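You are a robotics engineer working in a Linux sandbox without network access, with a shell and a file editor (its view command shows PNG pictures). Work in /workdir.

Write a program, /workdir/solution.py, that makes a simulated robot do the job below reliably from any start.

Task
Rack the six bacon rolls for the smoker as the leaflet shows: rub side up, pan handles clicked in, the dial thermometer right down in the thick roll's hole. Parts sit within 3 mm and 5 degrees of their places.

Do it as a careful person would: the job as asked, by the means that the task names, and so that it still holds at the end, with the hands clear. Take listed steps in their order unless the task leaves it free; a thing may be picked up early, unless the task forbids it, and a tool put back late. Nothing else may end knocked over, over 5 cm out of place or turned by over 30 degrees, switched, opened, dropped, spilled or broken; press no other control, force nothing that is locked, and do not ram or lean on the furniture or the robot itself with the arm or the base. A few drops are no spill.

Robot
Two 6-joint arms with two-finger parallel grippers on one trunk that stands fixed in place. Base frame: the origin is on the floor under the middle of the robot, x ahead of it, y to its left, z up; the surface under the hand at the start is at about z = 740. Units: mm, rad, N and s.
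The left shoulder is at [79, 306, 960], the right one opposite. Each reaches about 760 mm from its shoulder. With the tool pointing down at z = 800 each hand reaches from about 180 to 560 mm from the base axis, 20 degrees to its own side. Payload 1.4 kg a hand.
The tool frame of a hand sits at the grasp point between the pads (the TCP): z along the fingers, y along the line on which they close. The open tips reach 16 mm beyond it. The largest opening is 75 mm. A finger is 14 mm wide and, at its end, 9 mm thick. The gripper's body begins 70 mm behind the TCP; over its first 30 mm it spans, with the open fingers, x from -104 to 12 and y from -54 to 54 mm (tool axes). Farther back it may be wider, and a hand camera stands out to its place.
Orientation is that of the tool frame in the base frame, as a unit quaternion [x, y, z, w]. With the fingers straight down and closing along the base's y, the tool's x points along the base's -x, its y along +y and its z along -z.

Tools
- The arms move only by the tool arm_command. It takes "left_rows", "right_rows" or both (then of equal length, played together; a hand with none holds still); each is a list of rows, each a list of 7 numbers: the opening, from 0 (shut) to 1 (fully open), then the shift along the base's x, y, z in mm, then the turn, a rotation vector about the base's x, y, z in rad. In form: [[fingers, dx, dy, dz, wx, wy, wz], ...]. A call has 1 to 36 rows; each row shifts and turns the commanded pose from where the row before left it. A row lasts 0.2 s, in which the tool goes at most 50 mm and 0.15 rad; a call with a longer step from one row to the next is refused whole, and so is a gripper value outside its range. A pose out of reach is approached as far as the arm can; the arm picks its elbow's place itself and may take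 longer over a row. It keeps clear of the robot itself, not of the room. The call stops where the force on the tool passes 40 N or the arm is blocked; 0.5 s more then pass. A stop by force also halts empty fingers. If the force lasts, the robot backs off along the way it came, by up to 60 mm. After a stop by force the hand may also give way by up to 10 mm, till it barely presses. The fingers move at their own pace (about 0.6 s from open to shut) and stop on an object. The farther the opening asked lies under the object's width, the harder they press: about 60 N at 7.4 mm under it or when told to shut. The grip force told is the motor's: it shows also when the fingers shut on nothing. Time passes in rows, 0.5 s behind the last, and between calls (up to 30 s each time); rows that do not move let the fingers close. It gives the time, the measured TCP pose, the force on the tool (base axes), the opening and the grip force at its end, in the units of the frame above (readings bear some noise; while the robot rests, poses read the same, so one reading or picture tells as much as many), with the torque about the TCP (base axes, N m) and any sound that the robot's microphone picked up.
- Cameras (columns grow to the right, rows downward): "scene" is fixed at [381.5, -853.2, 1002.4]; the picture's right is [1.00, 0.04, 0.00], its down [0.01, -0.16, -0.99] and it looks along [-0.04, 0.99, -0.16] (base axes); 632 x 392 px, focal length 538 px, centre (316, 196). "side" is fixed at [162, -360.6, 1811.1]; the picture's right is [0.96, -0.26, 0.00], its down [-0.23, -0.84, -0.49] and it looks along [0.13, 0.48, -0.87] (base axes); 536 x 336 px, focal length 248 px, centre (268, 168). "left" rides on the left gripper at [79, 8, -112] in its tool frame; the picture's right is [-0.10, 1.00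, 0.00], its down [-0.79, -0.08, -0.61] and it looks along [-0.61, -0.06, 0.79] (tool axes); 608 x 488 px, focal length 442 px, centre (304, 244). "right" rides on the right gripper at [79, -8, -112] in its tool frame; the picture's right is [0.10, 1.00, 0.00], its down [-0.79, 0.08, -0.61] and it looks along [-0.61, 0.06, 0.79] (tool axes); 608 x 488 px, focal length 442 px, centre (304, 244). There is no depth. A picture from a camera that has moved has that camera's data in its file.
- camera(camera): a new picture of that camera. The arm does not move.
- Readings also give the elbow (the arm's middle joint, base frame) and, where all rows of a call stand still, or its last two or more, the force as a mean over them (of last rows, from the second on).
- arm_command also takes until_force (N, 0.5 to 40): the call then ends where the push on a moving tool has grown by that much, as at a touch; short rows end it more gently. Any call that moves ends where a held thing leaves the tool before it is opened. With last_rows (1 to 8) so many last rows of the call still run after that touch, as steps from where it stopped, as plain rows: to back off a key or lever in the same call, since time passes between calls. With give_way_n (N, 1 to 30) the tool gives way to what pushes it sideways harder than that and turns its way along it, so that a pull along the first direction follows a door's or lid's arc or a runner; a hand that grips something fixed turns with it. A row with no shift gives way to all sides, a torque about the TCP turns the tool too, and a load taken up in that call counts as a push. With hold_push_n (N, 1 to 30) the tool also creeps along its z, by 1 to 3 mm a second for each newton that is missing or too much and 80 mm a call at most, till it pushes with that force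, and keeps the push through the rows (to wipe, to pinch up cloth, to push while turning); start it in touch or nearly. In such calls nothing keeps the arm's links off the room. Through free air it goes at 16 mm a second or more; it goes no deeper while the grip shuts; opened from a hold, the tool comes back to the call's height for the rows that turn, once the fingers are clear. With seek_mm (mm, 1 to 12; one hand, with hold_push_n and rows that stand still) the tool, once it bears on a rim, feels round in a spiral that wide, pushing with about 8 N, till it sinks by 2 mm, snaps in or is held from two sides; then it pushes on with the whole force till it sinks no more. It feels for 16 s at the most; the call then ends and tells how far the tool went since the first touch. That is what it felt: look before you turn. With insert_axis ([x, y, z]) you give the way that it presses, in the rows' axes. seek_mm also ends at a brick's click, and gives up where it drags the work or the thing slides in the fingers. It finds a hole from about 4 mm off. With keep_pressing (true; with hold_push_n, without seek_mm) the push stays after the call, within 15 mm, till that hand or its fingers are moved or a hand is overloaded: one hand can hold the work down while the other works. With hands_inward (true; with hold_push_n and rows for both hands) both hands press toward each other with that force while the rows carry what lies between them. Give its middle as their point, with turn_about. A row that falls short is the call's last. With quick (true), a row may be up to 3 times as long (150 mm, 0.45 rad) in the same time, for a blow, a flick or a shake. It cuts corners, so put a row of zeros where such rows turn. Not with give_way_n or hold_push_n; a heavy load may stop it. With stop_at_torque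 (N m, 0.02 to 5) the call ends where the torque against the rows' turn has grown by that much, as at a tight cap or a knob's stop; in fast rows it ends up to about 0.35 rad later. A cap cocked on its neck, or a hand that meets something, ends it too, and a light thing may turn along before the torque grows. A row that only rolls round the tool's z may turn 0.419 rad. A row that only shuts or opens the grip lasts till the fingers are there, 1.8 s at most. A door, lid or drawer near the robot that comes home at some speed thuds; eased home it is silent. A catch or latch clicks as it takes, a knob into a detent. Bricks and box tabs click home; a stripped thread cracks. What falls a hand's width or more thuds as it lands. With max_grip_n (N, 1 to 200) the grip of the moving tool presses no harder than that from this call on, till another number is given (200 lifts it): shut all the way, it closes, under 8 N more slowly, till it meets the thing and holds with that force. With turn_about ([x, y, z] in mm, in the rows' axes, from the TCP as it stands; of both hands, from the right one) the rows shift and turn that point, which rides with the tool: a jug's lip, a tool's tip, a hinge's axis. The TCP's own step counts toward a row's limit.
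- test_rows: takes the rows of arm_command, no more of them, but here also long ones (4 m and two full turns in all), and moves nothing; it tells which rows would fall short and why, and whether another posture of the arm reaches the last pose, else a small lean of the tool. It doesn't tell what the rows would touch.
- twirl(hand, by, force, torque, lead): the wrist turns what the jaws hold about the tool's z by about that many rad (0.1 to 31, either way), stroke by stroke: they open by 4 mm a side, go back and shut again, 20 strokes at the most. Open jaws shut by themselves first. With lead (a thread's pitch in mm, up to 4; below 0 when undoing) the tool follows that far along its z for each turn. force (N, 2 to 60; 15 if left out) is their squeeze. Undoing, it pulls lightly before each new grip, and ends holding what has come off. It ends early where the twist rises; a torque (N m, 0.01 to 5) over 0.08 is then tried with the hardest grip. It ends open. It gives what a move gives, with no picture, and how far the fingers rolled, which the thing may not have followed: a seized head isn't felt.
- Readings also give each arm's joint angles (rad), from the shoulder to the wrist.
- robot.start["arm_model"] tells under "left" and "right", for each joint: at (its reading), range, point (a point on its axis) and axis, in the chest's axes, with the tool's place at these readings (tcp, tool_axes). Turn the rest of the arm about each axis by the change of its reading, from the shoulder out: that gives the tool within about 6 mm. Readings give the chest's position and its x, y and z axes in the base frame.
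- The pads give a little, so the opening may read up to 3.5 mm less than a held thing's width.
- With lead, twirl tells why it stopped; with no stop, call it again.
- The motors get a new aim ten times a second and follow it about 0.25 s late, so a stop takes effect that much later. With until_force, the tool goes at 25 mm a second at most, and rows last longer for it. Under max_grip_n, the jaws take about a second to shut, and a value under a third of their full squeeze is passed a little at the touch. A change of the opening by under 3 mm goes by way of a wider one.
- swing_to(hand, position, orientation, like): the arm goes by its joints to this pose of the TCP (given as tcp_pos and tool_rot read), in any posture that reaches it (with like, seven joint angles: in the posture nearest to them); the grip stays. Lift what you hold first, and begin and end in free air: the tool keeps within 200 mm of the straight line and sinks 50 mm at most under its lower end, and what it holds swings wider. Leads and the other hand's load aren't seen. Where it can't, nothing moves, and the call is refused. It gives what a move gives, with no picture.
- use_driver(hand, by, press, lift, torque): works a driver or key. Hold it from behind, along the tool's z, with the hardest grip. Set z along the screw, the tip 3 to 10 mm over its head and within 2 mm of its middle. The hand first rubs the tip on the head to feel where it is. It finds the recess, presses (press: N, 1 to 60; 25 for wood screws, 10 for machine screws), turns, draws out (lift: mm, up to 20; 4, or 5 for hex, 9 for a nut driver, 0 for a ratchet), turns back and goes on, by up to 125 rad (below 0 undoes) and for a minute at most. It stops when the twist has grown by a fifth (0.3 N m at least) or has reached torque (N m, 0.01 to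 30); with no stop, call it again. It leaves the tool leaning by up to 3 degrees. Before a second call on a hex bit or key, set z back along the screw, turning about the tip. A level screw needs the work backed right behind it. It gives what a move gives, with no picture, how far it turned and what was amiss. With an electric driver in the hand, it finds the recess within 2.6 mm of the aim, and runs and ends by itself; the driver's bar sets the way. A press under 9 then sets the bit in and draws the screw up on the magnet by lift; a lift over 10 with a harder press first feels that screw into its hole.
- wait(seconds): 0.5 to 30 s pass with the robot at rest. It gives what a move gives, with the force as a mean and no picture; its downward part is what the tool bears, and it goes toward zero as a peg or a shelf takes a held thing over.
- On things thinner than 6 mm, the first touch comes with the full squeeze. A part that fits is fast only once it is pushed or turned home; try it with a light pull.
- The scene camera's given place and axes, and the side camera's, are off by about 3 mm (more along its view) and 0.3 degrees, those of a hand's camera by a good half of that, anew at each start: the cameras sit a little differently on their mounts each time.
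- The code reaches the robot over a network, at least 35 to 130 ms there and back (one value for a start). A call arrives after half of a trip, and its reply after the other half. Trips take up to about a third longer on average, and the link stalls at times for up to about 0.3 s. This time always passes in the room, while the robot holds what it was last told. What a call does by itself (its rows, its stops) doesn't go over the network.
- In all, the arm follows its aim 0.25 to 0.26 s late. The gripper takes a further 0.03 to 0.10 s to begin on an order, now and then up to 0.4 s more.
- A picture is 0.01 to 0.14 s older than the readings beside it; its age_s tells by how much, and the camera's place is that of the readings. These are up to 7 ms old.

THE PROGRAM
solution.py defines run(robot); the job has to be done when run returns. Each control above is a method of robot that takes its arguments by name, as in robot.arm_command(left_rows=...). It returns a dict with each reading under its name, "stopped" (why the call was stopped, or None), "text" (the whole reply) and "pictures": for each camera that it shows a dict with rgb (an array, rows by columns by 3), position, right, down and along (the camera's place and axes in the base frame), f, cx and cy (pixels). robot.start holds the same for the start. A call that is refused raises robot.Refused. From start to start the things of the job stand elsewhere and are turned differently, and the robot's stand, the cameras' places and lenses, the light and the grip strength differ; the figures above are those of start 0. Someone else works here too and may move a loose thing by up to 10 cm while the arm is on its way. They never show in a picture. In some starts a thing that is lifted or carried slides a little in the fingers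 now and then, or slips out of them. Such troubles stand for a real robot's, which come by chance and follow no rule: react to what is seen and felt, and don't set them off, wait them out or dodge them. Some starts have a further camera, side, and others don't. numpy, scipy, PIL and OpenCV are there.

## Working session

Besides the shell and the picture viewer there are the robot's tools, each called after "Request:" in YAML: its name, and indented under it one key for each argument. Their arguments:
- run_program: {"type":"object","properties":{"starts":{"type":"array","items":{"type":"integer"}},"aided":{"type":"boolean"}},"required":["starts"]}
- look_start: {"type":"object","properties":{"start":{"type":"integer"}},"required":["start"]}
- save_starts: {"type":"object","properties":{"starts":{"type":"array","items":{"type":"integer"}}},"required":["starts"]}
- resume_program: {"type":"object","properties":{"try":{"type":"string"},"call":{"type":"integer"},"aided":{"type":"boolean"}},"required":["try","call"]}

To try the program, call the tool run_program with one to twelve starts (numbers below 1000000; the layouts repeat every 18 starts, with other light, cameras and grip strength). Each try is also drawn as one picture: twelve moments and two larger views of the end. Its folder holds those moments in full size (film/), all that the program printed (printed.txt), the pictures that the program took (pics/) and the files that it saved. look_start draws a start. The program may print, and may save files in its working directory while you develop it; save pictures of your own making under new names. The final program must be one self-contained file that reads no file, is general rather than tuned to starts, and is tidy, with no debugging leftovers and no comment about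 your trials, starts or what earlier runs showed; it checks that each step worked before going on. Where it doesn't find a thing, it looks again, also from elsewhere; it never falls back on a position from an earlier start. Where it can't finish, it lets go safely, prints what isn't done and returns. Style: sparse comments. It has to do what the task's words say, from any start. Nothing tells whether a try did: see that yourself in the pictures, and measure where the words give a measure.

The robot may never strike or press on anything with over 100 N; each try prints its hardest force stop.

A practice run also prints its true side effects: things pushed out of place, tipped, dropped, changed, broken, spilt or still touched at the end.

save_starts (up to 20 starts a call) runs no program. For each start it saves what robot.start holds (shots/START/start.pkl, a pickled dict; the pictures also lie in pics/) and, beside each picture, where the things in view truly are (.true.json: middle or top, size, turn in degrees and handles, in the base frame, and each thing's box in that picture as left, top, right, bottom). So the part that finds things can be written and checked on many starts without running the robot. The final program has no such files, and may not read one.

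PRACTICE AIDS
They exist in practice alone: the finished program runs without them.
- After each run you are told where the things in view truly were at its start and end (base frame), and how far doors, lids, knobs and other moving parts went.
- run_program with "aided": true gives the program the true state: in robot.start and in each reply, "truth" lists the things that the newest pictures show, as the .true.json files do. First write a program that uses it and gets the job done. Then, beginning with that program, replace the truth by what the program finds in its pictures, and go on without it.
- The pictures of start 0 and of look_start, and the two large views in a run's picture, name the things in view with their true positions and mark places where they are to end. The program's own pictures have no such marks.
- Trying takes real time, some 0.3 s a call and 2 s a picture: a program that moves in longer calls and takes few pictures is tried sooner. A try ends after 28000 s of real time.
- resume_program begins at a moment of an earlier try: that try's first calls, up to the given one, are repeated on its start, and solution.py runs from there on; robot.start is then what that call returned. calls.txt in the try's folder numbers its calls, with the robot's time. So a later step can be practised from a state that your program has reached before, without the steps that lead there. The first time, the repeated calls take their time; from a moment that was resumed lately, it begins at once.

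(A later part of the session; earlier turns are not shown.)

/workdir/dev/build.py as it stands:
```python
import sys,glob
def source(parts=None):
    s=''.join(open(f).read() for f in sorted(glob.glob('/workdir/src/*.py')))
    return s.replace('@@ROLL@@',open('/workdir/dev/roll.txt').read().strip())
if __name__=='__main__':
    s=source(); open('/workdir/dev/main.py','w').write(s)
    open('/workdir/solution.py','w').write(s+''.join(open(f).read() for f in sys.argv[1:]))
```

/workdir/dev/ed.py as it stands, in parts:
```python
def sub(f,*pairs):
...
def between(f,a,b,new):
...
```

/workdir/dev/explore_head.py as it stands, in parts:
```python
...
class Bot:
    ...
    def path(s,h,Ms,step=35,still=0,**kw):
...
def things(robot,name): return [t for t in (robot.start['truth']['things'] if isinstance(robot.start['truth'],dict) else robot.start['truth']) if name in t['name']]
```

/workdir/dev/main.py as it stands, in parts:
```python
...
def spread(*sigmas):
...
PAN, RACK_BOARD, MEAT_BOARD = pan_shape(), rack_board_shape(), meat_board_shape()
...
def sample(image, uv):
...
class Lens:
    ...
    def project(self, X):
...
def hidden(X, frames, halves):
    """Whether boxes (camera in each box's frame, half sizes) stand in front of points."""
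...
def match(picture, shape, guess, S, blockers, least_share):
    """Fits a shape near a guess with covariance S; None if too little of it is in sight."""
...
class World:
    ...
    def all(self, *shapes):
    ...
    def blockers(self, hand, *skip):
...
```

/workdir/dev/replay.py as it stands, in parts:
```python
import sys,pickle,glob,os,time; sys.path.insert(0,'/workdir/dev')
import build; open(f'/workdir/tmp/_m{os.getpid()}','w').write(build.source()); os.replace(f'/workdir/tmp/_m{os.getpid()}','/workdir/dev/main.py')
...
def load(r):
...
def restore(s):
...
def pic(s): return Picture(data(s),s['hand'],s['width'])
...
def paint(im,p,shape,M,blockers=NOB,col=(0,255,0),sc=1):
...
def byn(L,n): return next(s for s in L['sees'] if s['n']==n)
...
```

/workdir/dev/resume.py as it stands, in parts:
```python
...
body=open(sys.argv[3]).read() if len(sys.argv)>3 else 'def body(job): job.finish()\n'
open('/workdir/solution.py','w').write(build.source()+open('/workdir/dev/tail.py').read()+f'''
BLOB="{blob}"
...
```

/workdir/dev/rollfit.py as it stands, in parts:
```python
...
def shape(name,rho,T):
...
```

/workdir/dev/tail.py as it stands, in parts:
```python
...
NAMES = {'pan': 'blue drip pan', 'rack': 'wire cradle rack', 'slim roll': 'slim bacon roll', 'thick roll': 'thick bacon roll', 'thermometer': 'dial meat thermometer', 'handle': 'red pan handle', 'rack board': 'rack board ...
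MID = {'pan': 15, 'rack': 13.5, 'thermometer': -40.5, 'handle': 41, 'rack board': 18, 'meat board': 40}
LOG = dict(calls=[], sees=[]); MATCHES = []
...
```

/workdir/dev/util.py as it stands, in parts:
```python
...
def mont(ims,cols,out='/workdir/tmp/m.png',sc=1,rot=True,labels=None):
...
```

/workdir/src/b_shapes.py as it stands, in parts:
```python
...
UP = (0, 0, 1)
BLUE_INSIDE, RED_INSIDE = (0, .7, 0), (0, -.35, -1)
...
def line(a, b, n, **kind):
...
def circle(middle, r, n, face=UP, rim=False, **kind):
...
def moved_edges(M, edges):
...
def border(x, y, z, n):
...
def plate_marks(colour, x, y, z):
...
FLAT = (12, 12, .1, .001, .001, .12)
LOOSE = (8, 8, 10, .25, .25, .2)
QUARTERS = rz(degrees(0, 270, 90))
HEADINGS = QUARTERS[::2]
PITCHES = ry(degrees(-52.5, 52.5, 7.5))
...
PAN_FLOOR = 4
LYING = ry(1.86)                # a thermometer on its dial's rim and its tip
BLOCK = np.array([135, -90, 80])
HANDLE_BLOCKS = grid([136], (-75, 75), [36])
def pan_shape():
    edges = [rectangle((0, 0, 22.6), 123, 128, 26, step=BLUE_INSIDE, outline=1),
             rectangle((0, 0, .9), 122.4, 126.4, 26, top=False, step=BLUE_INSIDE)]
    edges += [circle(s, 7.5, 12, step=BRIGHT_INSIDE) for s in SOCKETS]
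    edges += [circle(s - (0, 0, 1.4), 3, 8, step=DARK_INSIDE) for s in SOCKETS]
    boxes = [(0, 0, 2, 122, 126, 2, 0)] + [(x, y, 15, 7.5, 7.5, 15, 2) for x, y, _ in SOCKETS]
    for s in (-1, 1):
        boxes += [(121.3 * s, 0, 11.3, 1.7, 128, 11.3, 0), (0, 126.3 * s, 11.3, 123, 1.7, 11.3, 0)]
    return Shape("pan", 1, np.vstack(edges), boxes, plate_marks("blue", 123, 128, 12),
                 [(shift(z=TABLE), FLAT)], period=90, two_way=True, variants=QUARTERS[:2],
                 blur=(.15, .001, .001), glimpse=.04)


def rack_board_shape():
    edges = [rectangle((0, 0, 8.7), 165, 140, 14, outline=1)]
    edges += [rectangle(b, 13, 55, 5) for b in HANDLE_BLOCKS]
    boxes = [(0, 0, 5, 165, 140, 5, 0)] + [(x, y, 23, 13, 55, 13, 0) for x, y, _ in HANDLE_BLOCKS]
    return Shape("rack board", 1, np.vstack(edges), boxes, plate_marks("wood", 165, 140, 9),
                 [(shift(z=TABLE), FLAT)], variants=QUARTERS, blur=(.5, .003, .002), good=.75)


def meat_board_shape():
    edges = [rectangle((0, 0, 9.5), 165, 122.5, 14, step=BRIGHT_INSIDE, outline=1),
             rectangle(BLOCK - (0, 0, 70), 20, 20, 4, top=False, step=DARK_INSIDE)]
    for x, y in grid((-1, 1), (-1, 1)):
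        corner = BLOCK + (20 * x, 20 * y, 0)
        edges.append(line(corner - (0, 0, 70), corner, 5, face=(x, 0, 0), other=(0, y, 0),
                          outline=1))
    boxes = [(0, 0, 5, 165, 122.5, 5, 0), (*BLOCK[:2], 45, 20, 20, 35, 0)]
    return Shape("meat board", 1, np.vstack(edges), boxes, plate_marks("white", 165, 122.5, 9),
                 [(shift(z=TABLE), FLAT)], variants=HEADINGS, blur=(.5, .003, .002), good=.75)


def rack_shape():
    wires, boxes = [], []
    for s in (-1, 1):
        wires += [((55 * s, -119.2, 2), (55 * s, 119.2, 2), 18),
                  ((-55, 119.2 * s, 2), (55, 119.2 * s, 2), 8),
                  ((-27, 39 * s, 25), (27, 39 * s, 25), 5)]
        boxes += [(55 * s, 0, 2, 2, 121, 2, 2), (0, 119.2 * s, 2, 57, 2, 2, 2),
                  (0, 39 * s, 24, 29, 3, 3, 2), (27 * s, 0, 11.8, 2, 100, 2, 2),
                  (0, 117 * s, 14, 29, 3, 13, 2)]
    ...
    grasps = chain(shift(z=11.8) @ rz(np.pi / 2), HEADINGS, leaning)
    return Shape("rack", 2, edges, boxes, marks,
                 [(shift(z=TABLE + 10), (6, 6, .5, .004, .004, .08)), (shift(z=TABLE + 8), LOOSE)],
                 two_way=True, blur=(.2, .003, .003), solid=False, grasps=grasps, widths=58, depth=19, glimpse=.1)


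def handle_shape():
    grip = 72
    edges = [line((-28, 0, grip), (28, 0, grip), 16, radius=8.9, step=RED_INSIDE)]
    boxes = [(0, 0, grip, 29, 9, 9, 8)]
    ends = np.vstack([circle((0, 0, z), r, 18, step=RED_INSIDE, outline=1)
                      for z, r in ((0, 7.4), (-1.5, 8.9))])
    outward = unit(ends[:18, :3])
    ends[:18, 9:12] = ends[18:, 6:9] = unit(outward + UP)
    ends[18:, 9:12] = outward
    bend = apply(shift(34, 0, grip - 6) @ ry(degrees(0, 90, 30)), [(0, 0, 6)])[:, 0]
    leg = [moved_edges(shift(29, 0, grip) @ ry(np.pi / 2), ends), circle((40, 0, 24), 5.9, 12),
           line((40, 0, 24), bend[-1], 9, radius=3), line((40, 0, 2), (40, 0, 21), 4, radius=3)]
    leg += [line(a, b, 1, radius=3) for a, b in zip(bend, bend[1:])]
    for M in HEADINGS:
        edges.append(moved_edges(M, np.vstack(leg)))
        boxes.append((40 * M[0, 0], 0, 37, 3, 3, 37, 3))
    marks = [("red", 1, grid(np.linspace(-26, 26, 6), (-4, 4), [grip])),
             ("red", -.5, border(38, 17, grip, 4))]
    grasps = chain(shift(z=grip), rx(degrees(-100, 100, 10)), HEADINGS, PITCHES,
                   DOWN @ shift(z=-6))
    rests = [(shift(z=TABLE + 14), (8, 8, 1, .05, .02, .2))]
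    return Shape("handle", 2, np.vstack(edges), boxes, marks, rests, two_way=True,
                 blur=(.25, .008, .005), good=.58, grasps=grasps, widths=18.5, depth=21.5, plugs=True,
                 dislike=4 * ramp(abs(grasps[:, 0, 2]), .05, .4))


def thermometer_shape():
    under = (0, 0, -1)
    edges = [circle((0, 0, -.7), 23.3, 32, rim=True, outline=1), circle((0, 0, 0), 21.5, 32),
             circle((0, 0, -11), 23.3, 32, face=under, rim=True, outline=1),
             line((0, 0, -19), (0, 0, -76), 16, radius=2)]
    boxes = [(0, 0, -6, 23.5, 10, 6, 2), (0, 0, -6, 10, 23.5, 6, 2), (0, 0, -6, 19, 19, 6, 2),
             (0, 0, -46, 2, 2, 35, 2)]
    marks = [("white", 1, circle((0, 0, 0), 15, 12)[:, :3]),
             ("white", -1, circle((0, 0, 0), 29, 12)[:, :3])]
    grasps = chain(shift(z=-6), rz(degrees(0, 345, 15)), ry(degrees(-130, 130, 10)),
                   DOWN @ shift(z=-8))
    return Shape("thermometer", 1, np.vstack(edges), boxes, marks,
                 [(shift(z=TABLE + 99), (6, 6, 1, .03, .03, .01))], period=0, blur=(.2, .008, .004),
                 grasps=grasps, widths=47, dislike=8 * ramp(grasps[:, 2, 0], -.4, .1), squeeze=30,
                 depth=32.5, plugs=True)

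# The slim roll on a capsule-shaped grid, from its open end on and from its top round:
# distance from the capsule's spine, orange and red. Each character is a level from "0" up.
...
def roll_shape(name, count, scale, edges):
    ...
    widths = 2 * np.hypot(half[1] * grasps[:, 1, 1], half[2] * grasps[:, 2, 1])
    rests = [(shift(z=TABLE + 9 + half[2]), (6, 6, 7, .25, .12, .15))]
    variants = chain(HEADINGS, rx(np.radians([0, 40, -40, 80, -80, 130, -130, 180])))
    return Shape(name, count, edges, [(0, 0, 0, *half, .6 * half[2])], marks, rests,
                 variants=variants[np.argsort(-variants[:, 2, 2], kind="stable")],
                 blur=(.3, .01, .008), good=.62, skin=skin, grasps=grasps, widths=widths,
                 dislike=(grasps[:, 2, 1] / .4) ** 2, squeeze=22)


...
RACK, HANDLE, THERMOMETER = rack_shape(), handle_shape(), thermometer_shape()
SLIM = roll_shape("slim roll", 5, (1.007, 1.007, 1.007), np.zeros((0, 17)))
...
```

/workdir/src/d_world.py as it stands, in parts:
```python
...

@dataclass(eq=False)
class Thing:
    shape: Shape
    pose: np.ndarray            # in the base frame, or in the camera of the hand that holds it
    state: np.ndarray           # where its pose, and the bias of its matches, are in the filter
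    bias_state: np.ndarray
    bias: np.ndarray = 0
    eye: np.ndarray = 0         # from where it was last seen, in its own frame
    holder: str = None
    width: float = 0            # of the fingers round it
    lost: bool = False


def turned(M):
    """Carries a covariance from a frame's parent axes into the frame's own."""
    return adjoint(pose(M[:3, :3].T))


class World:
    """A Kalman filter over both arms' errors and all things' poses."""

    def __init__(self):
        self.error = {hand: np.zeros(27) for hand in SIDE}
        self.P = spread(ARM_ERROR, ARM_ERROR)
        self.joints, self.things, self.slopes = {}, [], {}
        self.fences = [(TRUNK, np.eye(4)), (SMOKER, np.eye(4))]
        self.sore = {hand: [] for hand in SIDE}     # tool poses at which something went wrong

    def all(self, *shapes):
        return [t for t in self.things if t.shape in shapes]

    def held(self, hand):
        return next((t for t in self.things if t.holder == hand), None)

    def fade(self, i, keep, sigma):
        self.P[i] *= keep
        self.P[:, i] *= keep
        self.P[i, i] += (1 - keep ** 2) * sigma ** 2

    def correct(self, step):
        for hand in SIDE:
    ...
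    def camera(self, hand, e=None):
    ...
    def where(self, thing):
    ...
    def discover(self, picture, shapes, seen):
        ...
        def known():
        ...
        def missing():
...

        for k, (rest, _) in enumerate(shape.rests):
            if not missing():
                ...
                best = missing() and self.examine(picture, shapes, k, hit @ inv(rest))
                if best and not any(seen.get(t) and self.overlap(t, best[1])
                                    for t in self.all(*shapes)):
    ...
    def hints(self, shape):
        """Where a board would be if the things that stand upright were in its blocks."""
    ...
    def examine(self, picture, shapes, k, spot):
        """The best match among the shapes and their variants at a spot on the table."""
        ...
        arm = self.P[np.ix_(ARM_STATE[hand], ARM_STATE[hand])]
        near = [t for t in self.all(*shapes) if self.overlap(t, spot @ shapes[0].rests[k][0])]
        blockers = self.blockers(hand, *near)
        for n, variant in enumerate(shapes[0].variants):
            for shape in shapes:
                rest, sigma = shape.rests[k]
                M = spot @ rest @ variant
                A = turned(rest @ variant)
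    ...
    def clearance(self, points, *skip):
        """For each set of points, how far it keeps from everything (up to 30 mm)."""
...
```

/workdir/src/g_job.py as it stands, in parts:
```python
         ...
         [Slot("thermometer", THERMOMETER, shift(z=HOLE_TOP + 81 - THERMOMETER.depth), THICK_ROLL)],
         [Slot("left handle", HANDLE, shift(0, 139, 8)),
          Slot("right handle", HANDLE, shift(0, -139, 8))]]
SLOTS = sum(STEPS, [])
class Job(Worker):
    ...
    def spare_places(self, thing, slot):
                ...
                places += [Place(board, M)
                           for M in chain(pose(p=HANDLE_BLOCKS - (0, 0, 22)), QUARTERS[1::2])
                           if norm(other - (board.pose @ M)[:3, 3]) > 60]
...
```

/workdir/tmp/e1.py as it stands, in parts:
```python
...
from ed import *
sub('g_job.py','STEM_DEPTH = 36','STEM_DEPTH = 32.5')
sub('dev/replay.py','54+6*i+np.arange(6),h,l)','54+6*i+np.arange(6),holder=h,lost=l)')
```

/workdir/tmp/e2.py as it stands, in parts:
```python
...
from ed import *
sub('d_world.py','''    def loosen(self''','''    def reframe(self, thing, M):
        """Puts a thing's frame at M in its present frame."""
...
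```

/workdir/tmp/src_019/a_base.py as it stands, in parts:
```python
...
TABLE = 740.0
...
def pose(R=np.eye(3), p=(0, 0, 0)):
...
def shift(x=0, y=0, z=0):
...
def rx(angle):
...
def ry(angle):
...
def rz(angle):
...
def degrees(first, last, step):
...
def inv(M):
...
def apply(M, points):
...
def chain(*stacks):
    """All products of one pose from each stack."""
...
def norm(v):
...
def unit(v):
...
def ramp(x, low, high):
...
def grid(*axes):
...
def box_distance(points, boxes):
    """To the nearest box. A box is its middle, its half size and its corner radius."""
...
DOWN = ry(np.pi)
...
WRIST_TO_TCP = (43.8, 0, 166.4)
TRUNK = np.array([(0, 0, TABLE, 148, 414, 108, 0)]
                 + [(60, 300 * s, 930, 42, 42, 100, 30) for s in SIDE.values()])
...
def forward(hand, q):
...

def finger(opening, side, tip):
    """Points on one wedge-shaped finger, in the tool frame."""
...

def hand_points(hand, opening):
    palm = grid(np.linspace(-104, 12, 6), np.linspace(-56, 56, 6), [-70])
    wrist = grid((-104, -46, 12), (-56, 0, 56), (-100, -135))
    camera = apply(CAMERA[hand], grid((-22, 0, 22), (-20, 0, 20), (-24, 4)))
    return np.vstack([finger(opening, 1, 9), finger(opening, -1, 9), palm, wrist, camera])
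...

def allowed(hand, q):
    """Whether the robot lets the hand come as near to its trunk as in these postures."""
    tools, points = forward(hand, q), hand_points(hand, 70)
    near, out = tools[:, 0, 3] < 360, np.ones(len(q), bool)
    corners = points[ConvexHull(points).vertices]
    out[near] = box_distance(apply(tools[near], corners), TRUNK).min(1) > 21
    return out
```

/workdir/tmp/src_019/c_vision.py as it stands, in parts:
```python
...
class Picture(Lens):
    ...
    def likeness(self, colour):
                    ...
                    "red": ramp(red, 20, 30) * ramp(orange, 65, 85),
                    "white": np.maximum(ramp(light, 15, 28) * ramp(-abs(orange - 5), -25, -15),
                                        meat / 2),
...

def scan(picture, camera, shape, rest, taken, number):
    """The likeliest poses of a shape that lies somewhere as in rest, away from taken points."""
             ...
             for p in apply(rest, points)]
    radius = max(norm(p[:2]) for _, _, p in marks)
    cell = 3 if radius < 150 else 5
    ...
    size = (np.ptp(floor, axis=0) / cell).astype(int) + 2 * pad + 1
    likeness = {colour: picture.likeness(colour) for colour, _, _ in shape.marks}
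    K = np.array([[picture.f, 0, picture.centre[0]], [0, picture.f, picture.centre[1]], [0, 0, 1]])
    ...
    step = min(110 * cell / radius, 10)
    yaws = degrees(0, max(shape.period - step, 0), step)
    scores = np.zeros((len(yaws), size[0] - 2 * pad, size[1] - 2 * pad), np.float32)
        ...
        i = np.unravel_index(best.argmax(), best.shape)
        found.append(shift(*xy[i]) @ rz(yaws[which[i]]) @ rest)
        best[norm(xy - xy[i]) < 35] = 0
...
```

View /workdir/tmp/m.png

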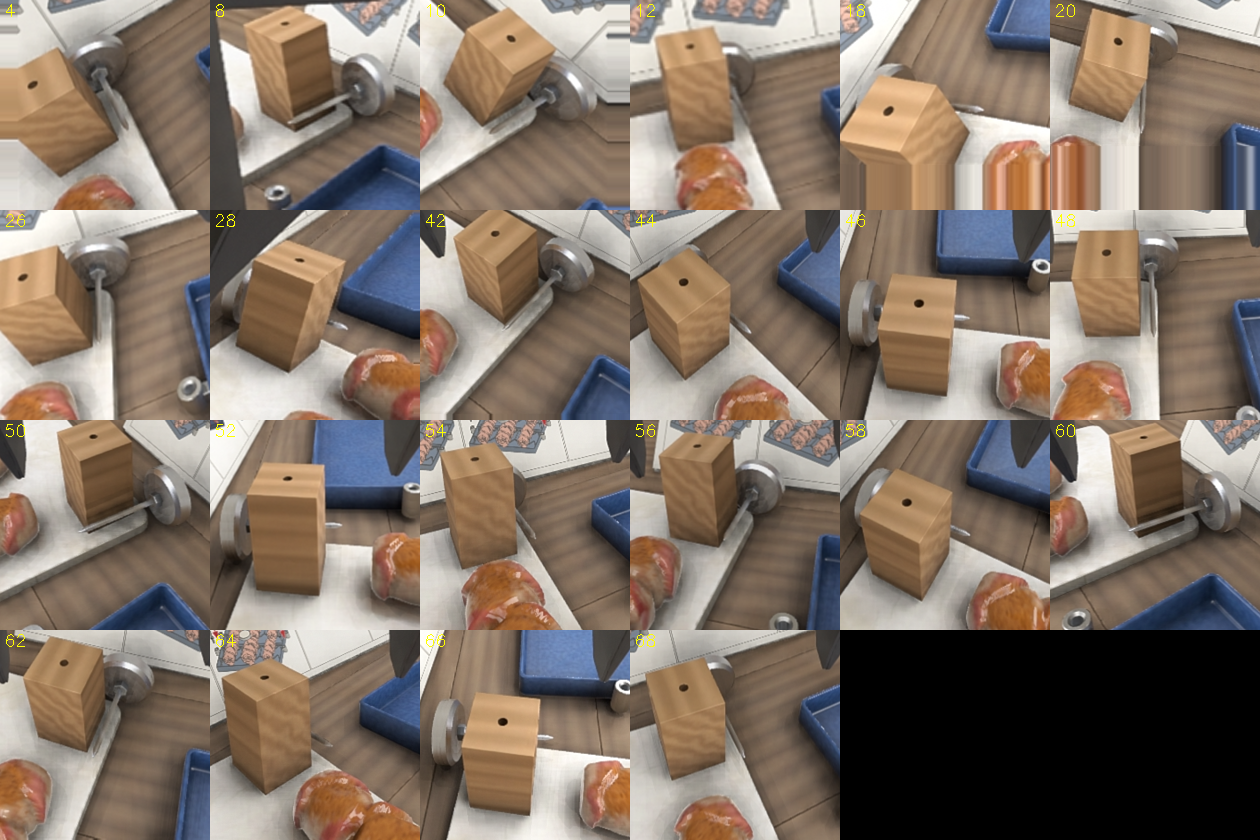

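```bash
cd /workdir && cp -r src tmp/src_024 && cat > tmp/e3.py <<'E'
import sys; sys.path.insert(0,'/workdir/dev')
from ed import *
between('b_shapes.py','@dataclass(eq=False)\nclass Shape','FLAT = ','''@dataclass(eq=False)
class Rest:
    """A way to lie in which a shape is searched for."""
    pose: np.ndarray
    sigma: tuple
    marks: list                 # (colour, weight, points in the shape's frame)
    period: float = 180         # degrees of yaw after which the marks repeat
    variants: tuple = (np.eye(4),)  # turns of the thing that the marks do not tell apart


@dataclass(eq=False)
class Shape:
    name: str
    count: int
    edges: np.ndarray
    boxes: list
    rests: list
    two_way: bool = False       # the same when turned end for end
    blur: tuple = (.15, .003, .002)  # mm, rad and share of the distance that a match is off
    good: float = .65           # least quality of a match
    glimpse: float = .2         # least share of it that must be in sight for a match
    solid: bool = True
    skin: np.ndarray = None     # surface points, normals and colours
    grasps: np.ndarray = None   # tool poses in the thing's frame
    widths: np.ndarray = None
    dislike: np.ndarray = 0     # cost of each grasp
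    squeeze: float = 200
    depth: float = 12           # how far it goes down into its place
    plugs: bool = False         # it has pins that go into holes
    hull: np.ndarray = field(init=False)

    def __post_init__(self):
        self.boxes = np.array(self.boxes, float)
        self.hull = np.vstack([b[:3] + grid(*[np.linspace(-h, h, int(2 + h / 14))
                                              for h in b[3:6] - b[6] / 4]) for b in self.boxes])
        if self.grasps is not None:
            widths, dislike, _ = np.broadcast_arrays(self.widths, self.dislike, self.grasps[:, 0, 0])
            fit = ~in_fingers(apply(inv(self.grasps), self.edges[:, :3]), widths[:, None] + 7).any(1)
            fit |= not self.plugs
            self.grasps, self.widths, self.dislike = self.grasps[fit], widths[fit], dislike[fit]


''')
sub('b_shapes.py',
'''LYING = ry(1.86)                # a thermometer on its dial's rim and its tip
''','''GRIP = 72                       # of a handle, over its pins' ends
LYING = ry(1.29)                # a thermometer on its dial's rim and its tip
''',
'''    return Shape("pan", 1, np.vstack(edges), boxes, plate_marks("blue", 123, 128, 12),
                 [(shift(z=TABLE), FLAT)], period=90, two_way=True, variants=QUARTERS[:2],
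                 blur=(.15, .001, .001), glimpse=.04)''',
'''    rest = Rest(shift(z=TABLE), FLAT, plate_marks("blue", 123, 128, 12), 90, QUARTERS[:2])
    return Shape("pan", 1, np.vstack(edges), boxes, [rest], two_way=True, blur=(.15, .001, .001),
                 glimpse=.04)''',
'''    return Shape("rack board", 1, np.vstack(edges), boxes, plate_marks("wood", 165, 140, 9),
                 [(shift(z=TABLE), FLAT)], variants=QUARTERS, blur=(.5, .003, .002), good=.75)''',
'''    rest = Rest(shift(z=TABLE), FLAT, plate_marks("wood", 165, 140, 9), variants=QUARTERS)
    return Shape("rack board", 1, np.vstack(edges), boxes, [rest], blur=(.5, .003, .002), good=.75)''',
'''    return Shape("meat board", 1, np.vstack(edges), boxes, plate_marks("white", 165, 122.5, 9),
                 [(shift(z=TABLE), FLAT)], variants=HEADINGS, blur=(.5, .003, .002), good=.75)''',
'''    rest = Rest(shift(z=TABLE), FLAT, plate_marks("white", 165, 122.5, 9), variants=HEADINGS)
    return Shape("meat board", 1, np.vstack(edges), boxes, [rest], blur=(.5, .003, .002), good=.75)''',
'''    return Shape("rack", 2, edges, boxes, marks,
                 [(shift(z=TABLE + 10), (6, 6, .5, .004, .004, .08)), (shift(z=TABLE + 8), LOOSE)],
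                 two_way=True, blur=(.2, .003, .003), solid=False, grasps=grasps, widths=58, depth=19, glimpse=.1)''',
'''    rests = [Rest(shift(z=TABLE + 10), (6, 6, .5, .004, .004, .08), marks),
             Rest(shift(z=TABLE + 8), LOOSE, marks), Rest(shift(z=TABLE + 25), LOOSE, marks)]
    return Shape("rack", 2, edges, boxes, rests, two_way=True, blur=(.2, .003, .003), glimpse=.1,
                 solid=False, grasps=grasps, widths=58, depth=19)''',
'''    rests = [(shift(z=TABLE + 9 + half[2]), (6, 6, 7, .25, .12, .15))]
    variants = chain(HEADINGS, rx(np.radians([0, 40, -40, 80, -80, 130, -130, 180])))
    return Shape(name, count, edges, [(0, 0, 0, *half, .6 * half[2])], marks, rests,
                 variants=variants[np.argsort(-variants[:, 2, 2], kind="stable")],
                 blur=(.3, .01, .008), good=.62, skin=skin, grasps=grasps, widths=widths,
''','''    variants = chain(rx(np.radians([0, 40, -40, 80, -80, 130, -130, 180])), HEADINGS)
    rests = [Rest(shift(z=TABLE + half[2] + z), sigma, marks, variants=variants)
             for z, sigma in ((9, (6, 6, 7, .25, .12, .15)), (36, (8, 8, 12, .25, .25, .15)))]
    return Shape(name, count, edges, [(0, 0, 0, *half, .6 * half[2])], rests,
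                 blur=(.3, .01, .008), good=.62, skin=skin, grasps=grasps, widths=widths,
''')
between('b_shapes.py','def handle_shape','# The slim roll on','''def handle_shape():
    edges = [line((-28, 0, 0), (28, 0, 0), 16, radius=8.9, step=RED_INSIDE)]
    boxes = [(0, 0, 0, 29, 9, 9, 8)]
    ends = np.vstack([circle((0, 0, z), r, 18, step=RED_INSIDE, outline=1)
                      for z, r in ((0, 7.4), (-1.5, 8.9))])
    outward = unit(ends[:18, :3])
    ends[:18, 9:12] = ends[18:, 6:9] = unit(outward + UP)
    ends[18:, 9:12] = outward
    bend = apply(shift(34, 0, -6) @ ry(degrees(0, 90, 30)), [(0, 0, 6)])[:, 0]
    leg = [moved_edges(shift(29) @ ry(np.pi / 2), ends), circle((40, 0, -48), 5.9, 12),
           line((40, 0, -48), bend[-1], 9, radius=3), line((40, 0, -70), (40, 0, -51), 4, radius=3)]
    leg += [line(a, b, 1, radius=3) for a, b in zip(bend, bend[1:])]
    for M in HEADINGS:
        edges.append(moved_edges(M, np.vstack(leg)))
        boxes.append((40 * M[0, 0], 0, 37 - GRIP, 3, 3, 37, 3))
    marks = [("red", 1, grid(np.linspace(-26, 26, 6), (-4, 4), [0])),
             ("red", -.5, border(38, 17, 0, 4))]
    tilts = rx(np.radians([90, -90, 55, -55, 125, -125]))
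    rests = [Rest(shift(z=TABLE + 12 + GRIP), (8, 8, 3, .05, .02, .2), marks),
             Rest(shift(z=TABLE + 18), (6, 6, 8, .15, .1, .15), marks, variants=tilts),
             Rest(shift(z=TABLE + 50), (8, 8, 14, .2, .25, .15), marks, variants=tilts)]
    grasps = chain(rx(degrees(-120, 120, 10)), HEADINGS, PITCHES, DOWN @ shift(z=-6),
                   [np.eye(4), shift(z=-4)])
    dislike = 4 * ramp(abs(grasps[:, 0, 2]), .05, .4) + (norm(grasps[:, :3, 3]) - 6) / 2
    return Shape("handle", 2, np.vstack(edges), boxes, rests, two_way=True, blur=(.25, .008, .005),
                 good=.58, grasps=grasps, widths=18.5, dislike=dislike, depth=21.5, plugs=True)


def thermometer_shape():
    under = (0, 0, -1)
    edges = [circle((0, 0, -.7), 23.3, 32, rim=True, outline=1), circle((0, 0, 0), 21.5, 32),
             circle((0, 0, -11), 23.3, 32, face=under, rim=True, outline=1),
             line((0, 0, -19), (0, 0, -76), 16, radius=2)]
    boxes = [(0, 0, -6, 23.5, 10, 6, 2), (0, 0, -6, 10, 23.5, 6, 2), (0, 0, -6, 19, 19, 6, 2),
             (0, 0, -46, 2, 2, 35, 2)]
    face = [("white", 1, circle((0, 0, 0), 15, 12)[:, :3]),
            ("white", -1, circle((0, 0, 0), 29, 12)[:, :3])]
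    side = [("grey", 1, circle((0, 0, -6), 14, 12)[:, :3]),
            ("grey", -1, grid([0], (-31, 31), (-12, 0))), ("grey", -1, grid([0], (-15, 15), (24, -36))),
            ("steel", .7, grid([0], [0], np.arange(-30, -76, -9)))]
    back = [("grey", weight, points) for _, weight, points in face]
    rests = [Rest(shift(z=TABLE + 102), (6, 6, 4, .03, .03, .01), face, 0),
             Rest(shift(z=TABLE + 28) @ ry(1.45), (7, 7, 6, .02, .15, .2), side, 360),
             Rest(shift(z=TABLE + 55) @ ry(1.3), (8, 8, 14, .02, .3, .2), side, 360),
             Rest(shift(z=TABLE + 5) @ DOWN, (6, 6, 5, .1, .1, .01), back, 0)]
    spins = chain(shift(z=-6), rz(degrees(0, 345, 15)))
    by_rim = chain(spins, ry(degrees(-180, 170, 10)), DOWN @ shift(z=-8))
    by_faces = chain(spins, rx(np.radians([90, -90])), shift(z=-26))
    widths = np.repeat([47, 12], [len(by_rim), len(by_faces)])
    dislike = np.r_[8 * ramp(by_rim[:, 2, 0], -.4, .1), np.full(len(by_faces), 8)]
    return Shape("thermometer", 1, np.vstack(edges), boxes, rests, blur=(.2, .008, .004),
                 grasps=np.vstack([by_rim, by_faces]), widths=widths, dislike=dislike, squeeze=30,
                 depth=32.5, plugs=True)


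''')
between('a_base.py','def finger(','def hand_points','''def finger_back(z):
    return np.interp(-z, (-16, 30, 52), (-7, -50, -104))


def finger(opening, side, tip):
    """Points on one wedge-shaped finger, in the tool frame."""
    z = np.array([16, 9, 2, -5, -12, -19, -26, -33, -39, -45, -52, -70])
    back, thickness = finger_back(z), np.interp(-z, (-16, 0, 52), (tip, 9, 23))
    return np.vstack([np.c_[x, side * (opening / 2 + y), z] for y in (0 * z, thickness)
                      for x in (7 - np.minimum(z, 0) / 25, back, back / 2)])


def in_fingers(points, opening):
    """Whether points in the tool frame are in the way of the fingers or of the palm."""
    x, y, z = np.moveaxis(points, -1, 0)
    beside = (abs(y) > opening / 2) & (abs(y) < opening / 2 + 30)
    return (z < 19) & (x < 14) & (x > finger_back(z) - 8) & (beside | (z < -55))


''')
between('a_base.py','def allowed(',None,'''def allowed(hand, q):
    """Whether hand and wrist keep off the trunk, and the wrist off the table's things."""
    tools, points = forward(hand, q), hand_points(hand, 70)
    axes = rz(q[:, 0]) @ ry(q[:, 1:4].sum(1))
    wrist = apply(tools, -np.array([WRIST_TO_TCP]))
    wrist = np.hstack([wrist, wrist - 73.9 * axes[:, None, :3, 2]])
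    out = (box_distance(wrist, TRUNK).min(1) > 62) & (wrist[:, 1, 2] > TABLE + 150)
    near = out & (tools[:, 0, 3] < 360)
    corners = points[ConvexHull(points).vertices]
    out[near] = box_distance(apply(tools[near], corners), TRUNK).min(1) > 21
    return out
''')
sub('a_base.py','''    wrist = grid((-104, -46, 12), (-56, 0, 56), (-100, -135))
''','''    wrist = np.vstack([grid((-104, -46, 12), (-56, 0, 56), (-100, -135)),
                       grid((-89, -44, 1), (-45, 0, 45), (-170, -205))])
''')
between('c_vision.py','def scan(','    radius = max','''def scan(picture, camera, rest, taken, number):
    """The likeliest spots of a thing that lies somewhere as in rest, away from taken points."""
    marks = [(colour, weight, p) for colour, weight, points in rest.marks
             for p in apply(rest.pose, points)]
''')
sub('c_vision.py','for colour, _, _ in shape.marks}','for colour, _, _ in rest.marks}',
'max(shape.period - step, 0)','max(rest.period - step, 0)',
'found.append(shift(*xy[i]) @ rz(yaws[which[i]]) @ rest)','found.append(shift(*xy[i]) @ rz(yaws[which[i]]))',
'''                    "white": np''','''                    "grey": ramp(-abs(orange), -18, -10) * ramp(-light, -32, -24),
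                    "white": np''')
between('d_world.py','        for k, (rest, _) in enumerate','                if best and not any','''        for k, rest in enumerate(shape.rests):
            if not missing():
                return
            hits = scan(picture, self.camera(hand), rest,
                        [self.where(t)[:3, 3] for t in known()], missing() + 5)
            hits = [hit for hit in self.hints(shape) + hits if self.clearance(
                apply(shift(z=30) @ hit @ rest.pose, shape.hull)[None], *self.things) > -20]
            for hit in hits[:missing() + 2 + len(self.hints(shape))]:
                best = missing() and self.examine(picture, shapes, k, hit)
''')
sub('d_world.py','shapes[0].rests[k][0])]','shapes[0].rests[k].pose)]',
'enumerate(shapes[0].variants):','enumerate(shapes[0].rests[k].variants):',
'rest, sigma = shape.rests[k]\n','rest, sigma = shape.rests[k].pose, shape.rests[k].sigma\n')
sub('g_job.py','shift(0, 139, 8)','shift(0, 139, 8 + GRIP)','shift(0, -139, 8)','shift(0, -139, 8 + GRIP)',
'pose(p=HANDLE_BLOCKS - (0, 0, 22))','pose(p=HANDLE_BLOCKS + (0, 0, GRIP - 22))')
for f in('/workdir/dev/tail.py','/workdir/dev/replay.py'): sub(f,"'handle': 41","'handle': -31")
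E
python tmp/e3.py && cat > tmp/t9.py <<'E'
import sys; sys.path.insert(0,'/workdir/dev')
from replay import *
for s in (HANDLE,THERMOMETER,RACK,SLIM): print(s.name,len(s.grasps),np.unique(s.widths.round(),return_counts=True) if s.plugs else '')
L=load('020_start15')
for n in (8,50,60,46,66,26,42,56):
    s=byn(L,n); p=pic(s); w=restore(s['post']); C=w.camera(s['hand'])
    print(n,s['hand'],[(t['centre'],t['yaw'],t['tilt']) for t in s['truth'] if 'therm' in t['name']],C[:3,3])
print([t for t in s['truth'] if 'therm' in t['name']])
E
python tmp/t9.py
```

```text
handle 1156 (array([18.]), array([1156]))
thermometer 840 (array([12, 47]), array([ 48, 792]))
rack 34 
slim roll 1440 
8 left [([552.0, 178.0, 765.0], 86.0, 94)] [ 258.75 -121.97 1024.51]
50 left [([552.0, 178.0, 765.0], 86.0, 94)] [455.15   1.93 981.76]
60 left [([552.0, 178.0, 765.0], 86.0, 94)] [438.14 -28.65 941.12]
46 left [([552.0, 178.0, 765.0], 86.0, 94)] [ 553.79  348.99 1012.67]
66 left [([552.0, 178.0, 765.0], 86.0, 94)] [ 553.28  350.65 1011.64]
26 left [([552.0, 178.0, 765.0], 86.0, 94)] [ 292.26   97.54 1113.54]
42 left [([552.0, 178.0, 765.0], 86.0, 94)] [ 434.87   76.84 1014.87]
56 left [([552.0, 178.0, 765.0], 86.0, 94)] [335.36 106.11 940.42]
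[{'name': 'dial meat thermometer', 'centre': [552.0, 178.0, 765.0], 'size': [47.0, 47.0, 81.0], 'yaw': 86.0, 'tilt': 94, 'foot_top_z': [736.0, 795.0]}]
```

```bash
cd /workdir && cat > tmp/t9.py <<'E'
import sys; sys.path.insert(0,'/workdir/dev')
from replay import *
L=load('020_start15'); ims=[]; lab=[]
for n in (8,50,60,46,26,56):
    s=byn(L,n); p=pic(s); w=restore(s['post']); C=w.camera(s['hand'])
    G=w.all(PAN)[0].pose@inv(shift(415,-8,740))
    M=inv(C)@G@shift(552,178,765)@rz(np.radians(-22))@ry(np.radians(94))@shift(z=40.5)
    m=match(p,THERMOMETER,M,spread(4,4,4,.15,.15,.01),w.blockers(s['hand']),.1)
    W=inv(G)@C@m.pose; print(n,m.quality,m.share,W[:3,3],W[:3,2],(W@shift(z=-40.5))[:3,3])
    sc=6; im=cv2.resize(cv2.imread(s['file']),None,fx=sc,fy=sc,interpolation=cv2.INTER_CUBIC); raw=im.copy(); paint(im,p,THERMOMETER,m.pose,w.blockers(s['hand']),sc=sc)
    X=apply(m.pose,np.array([[0,0,-15.]])); u=(p.project(X)[0]+.5)*sc; k=int(84*p.f/X[0,2]*sc)
    ims.append(cv2.resize(cv2.getRectSubPix(im,(k,k),tuple(map(float,u))),(420,420))); lab.append(n)
mont(ims,3,labels=lab)
E
python tmp/t9.py
```

```text
8 0.862925018242346 1.0 [593.91 176.63 760.74] [ 1.   -0.07 -0.07] [553.61 179.49 763.57]
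50 0.8727444532381458 1.0 [593.18 176.37 761.25] [ 0.99 -0.04 -0.09] [552.89 177.94 765.04]
60 0.8637775457953373 1.0 [592.46 175.31 762.16] [ 1.   -0.05 -0.08] [552.14 177.24 765.46]
46 0.5402269086504858 0.4791666666666667 [590.94 166.27 760.27] [ 0.95 -0.28 -0.1 ] [552.29 177.68 764.36]
26 0.5234522835299638 0.8333333333333334 [586.93 169.88 755.66] [ 0.93 -0.35  0.13] [549.39 184.15 750.43]
56 0.49640435159399027 0.6875 [582.1  171.36 760.37] [ 0.91 -0.39  0.11] [545.04 187.11 756.02]
```

View /workdir/tmp/m.png

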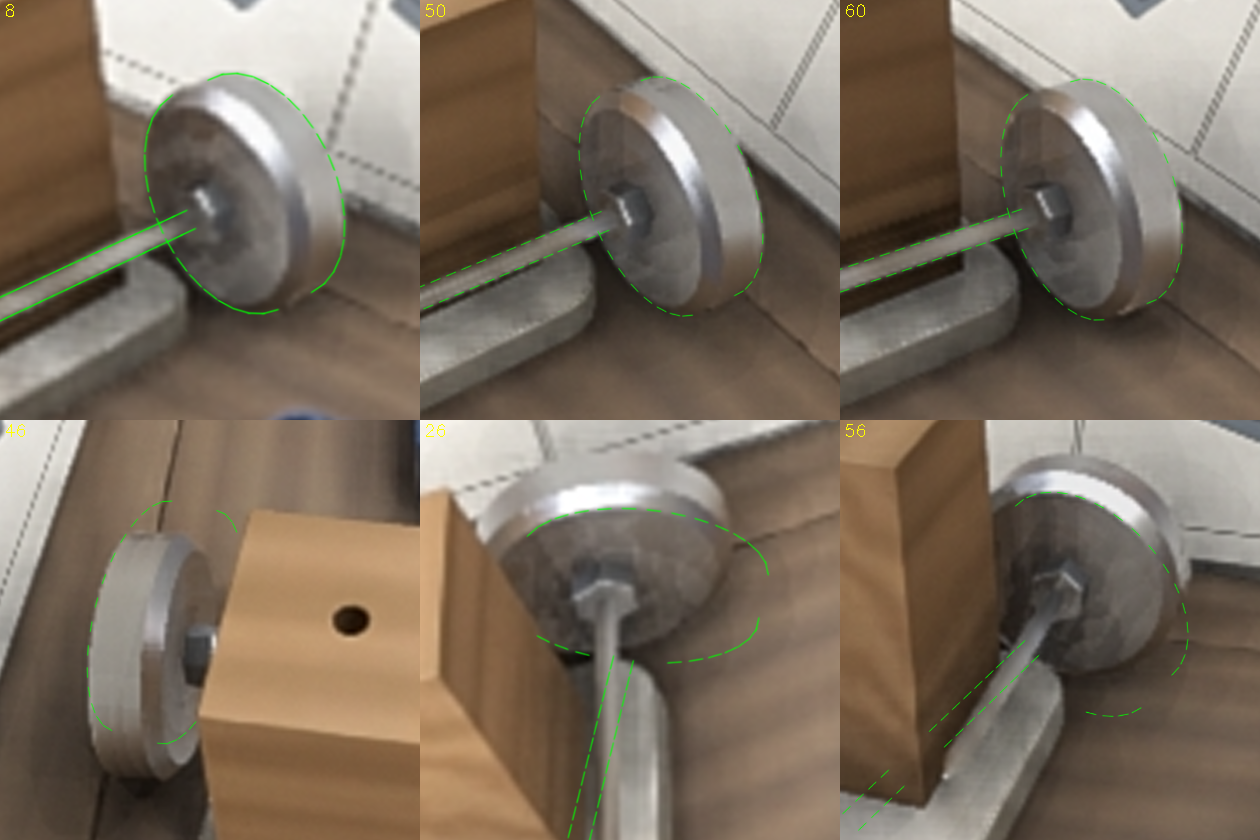

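```bash
cd /workdir && cat > tmp/t9.py <<'E'
import sys; sys.path.insert(0,'/workdir/dev')
from replay import *
L=load('020_start15'); V=[]
for n in (4,8,10,26,42,46,48,50,56,60,62,66):
    s=byn(L,n); p=pic(s); w=restore(s['post']); C=w.camera(s['hand'])
    G=w.all(PAN)[0].pose@inv(shift(415,-8,740))
    M=inv(C)@G@shift(552,178,765)@rz(np.radians(-3))@ry(np.radians(94.5))@shift(z=40.5)
    m=match(p,THERMOMETER,M,spread(1,1,1,.02,.02,.01),w.blockers(s['hand']),.1)
    W=inv(G)@C@m.pose; 
    X=apply(m.pose,circle((0,0,-12),14,12)[:,:3]); ok=~hidden(X,*w.blockers(s['hand'])); c=sample(p.colour,p.project(X[ok]))
    X=apply(m.pose,circle((0,0,-12),34,12)[:,:3]); c2=sample(p.colour,p.project(X))
    print(n,round(m.quality,2),round(m.share,2),W[:3,3],W[:3,2],np.percentile(c,[10,50,90],axis=0).T.round().tolist(),np.median(c2,0).round())
    V.append((p,m.pose,w.blockers(s['hand'])))
zs=np.arange(-18,2,1.); rs=np.arange(17,25,.5)
S=np.zeros((len(zs),len(rs)))
for p,M,B in V:
    g=cv2.GaussianBlur(p.colour[...,0],(0,0),.8); mag=np.hypot(cv2.Sobel(g,-1,1,0),cv2.Sobel(g,-1,0,1))
    for i,z in enumerate(zs):
        for j,r in enumerate(rs):
            P=circle((0,0,z),r,72)[:,:3]; X=apply(M,P); eye=inv(M)[:3,3]; ok=~hidden(X,*B)&((P[:,:2]@unit(eye[:2]))>-(r if z<-10.5 else 0))
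            S[i,j]+=np.sqrt(sample(mag,p.project(X[ok]))).mean() if ok.any() else 0
print('   ',rs)
for z,row in zip(zs,S): print(int(z),(row/len(V)*10).round().astype(int))
E
python tmp/t9.py
```

```text
4 0.51 1.0 [592.26 175.88 762.81] [ 1.   -0.01 -0.06] [[0.0, 8.0, 12.0], [3.0, 14.0, 34.0], [-0.0, 1.0, 1.0]] [22. 26. -1.]
8 0.86 1.0 [595.12 177.85 759.82] [ 1.   -0.06 -0.07] [[-4.0, 7.0, 17.0], [5.0, 7.0, 16.0], [-1.0, -0.0, 1.0]] [17. 13. -0.]
10 0.4 0.81 [585.58 174.26 767.5 ] [ 0.99 -0.12 -0.05] [[14.0, 20.0, 52.0], [-4.0, 6.0, 16.0], [-0.0, 0.0, 1.0]] [22. 25. -0.]
26 0.68 0.81 [591.46 175.68 764.76] [ 0.99 -0.08 -0.09] [[-3.0, 3.0, 12.0], [5.0, 11.0, 23.0], [-0.0, 1.0, 2.0]] [14. 25.  0.]
42 0.87 0.98 [593.66 176.82 761.61] [ 0.99 -0.05 -0.09] [[1.0, 10.0, 19.0], [11.0, 16.0, 20.0], [-1.0, -1.0, 0.0]] [12. 32. -0.]
46 0.84 0.58 [592.47 176.16 761.55] [ 0.99 -0.08 -0.1 ] [[11.0, 16.0, 21.0], [-4.0, 2.0, 17.0], [-1.0, 0.0, 1.0]] [20. 18. -0.]
48 0.7 0.77 [591.47 176.16 764.3 ] [ 1.   -0.03 -0.05] [[3.0, 7.0, 16.0], [8.0, 16.0, 25.0], [-1.0, -0.0, 0.0]] [22. 31. -1.]
50 0.88 1.0 [593.67 176.92 760.47] [ 0.99 -0.04 -0.1 ] [[3.0, 12.0, 20.0], [1.0, 5.0, 12.0], [-1.0, -0.0, 1.0]] [12. 23.  0.]
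56 0.84 0.75 [593.58 175.98 761.45] [ 1.   -0.07 -0.05] [[-10.0, 8.0, 18.0], [9.0, 11.0, 25.0], [-1.0, -0.0, 0.0]] [10. 25. -0.]
60 0.84 1.0 [592.95 175.9  761.67] [ 1.   -0.04 -0.08] [[3.0, 12.0, 19.0], [1.0, 4.0, 16.0], [-1.0, 0.0, 1.0]] [15. 19.  0.]
62 0.61 0.85 [593.22 175.56 762.26] [ 0.99 -0.1  -0.1 ] [[-2.0, 7.0, 15.0], [12.0, 16.0, 20.0], [-0.0, -0.0, 1.0]] [14. 31. -1.]
66 0.85 0.6 [592.72 174.03 759.67] [ 0.99 -0.09 -0.11] [[12.0, 18.0, 21.0], [-4.0, 1.0, 18.0], [-1.0, 0.0, 1.0]] [22. 17. -0.]
    [17.  17.5 18.  18.5 19.  19.5 20.  20.5 21.  21.5 22.  22.5 23.  23.5 24.  24.5]
-18 [39 39 38 38 37 36 36 36 37 38 39 41 42 42 42 41]
-17 [39 38 37 37 37 37 37 38 39 41 42 44 44 43 42 41]
-16 [38 38 37 37 37 38 40 42 44 45 46 46 45 43 41 40]
-15 [36 37 38 40 41 43 46 48 50 49 47 45 43 41 39 38]
-14 [35 36 39 43 47 52 55 55 53 49 44 41 39 38 37 38]
-13 [36 39 41 45 49 53 55 55 51 46 42 39 37 37 39 40]
-12 [40 41 43 44 45 46 47 48 47 45 43 42 42 43 44 44]
-11 [42 43 43 43 42 42 41 41 42 42 44 46 48 50 49 46]
-10 [48 48 47 45 44 42 40 39 39 41 44 47 48 47 44 39]
-9 [47 45 44 42 41 41 41 41 42 43 45 44 43 40 37 34]
-8 [43 42 41 41 41 41 42 42 42 42 41 39 37 35 34 32]
-7 [41 41 41 41 41 41 41 40 40 38 37 35 33 33 32 32]
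-6 [41 41 41 40 40 39 38 37 37 35 34 32 31 32 33 33]
-5 [40 39 39 38 37 37 36 35 34 33 31 30 31 32 34 35]
-4 [38 37 36 36 35 34 34 33 32 30 29 29 31 34 36 37]
-3 [36 35 34 34 33 32 32 31 30 29 29 30 33 37 40 42]
-2 [34 33 33 32 32 31 30 30 29 29 31 35 40 45 48 48]
-1 [32 31 31 31 31 31 31 31 32 35 39 45 50 52 51 46]
0 [31 32 32 33 33 34 35 37 40 43 48 50 51 48 43 38]
1 [34 35 36 36 37 39 40 42 44 45 46 46 44 40 37 33]
```

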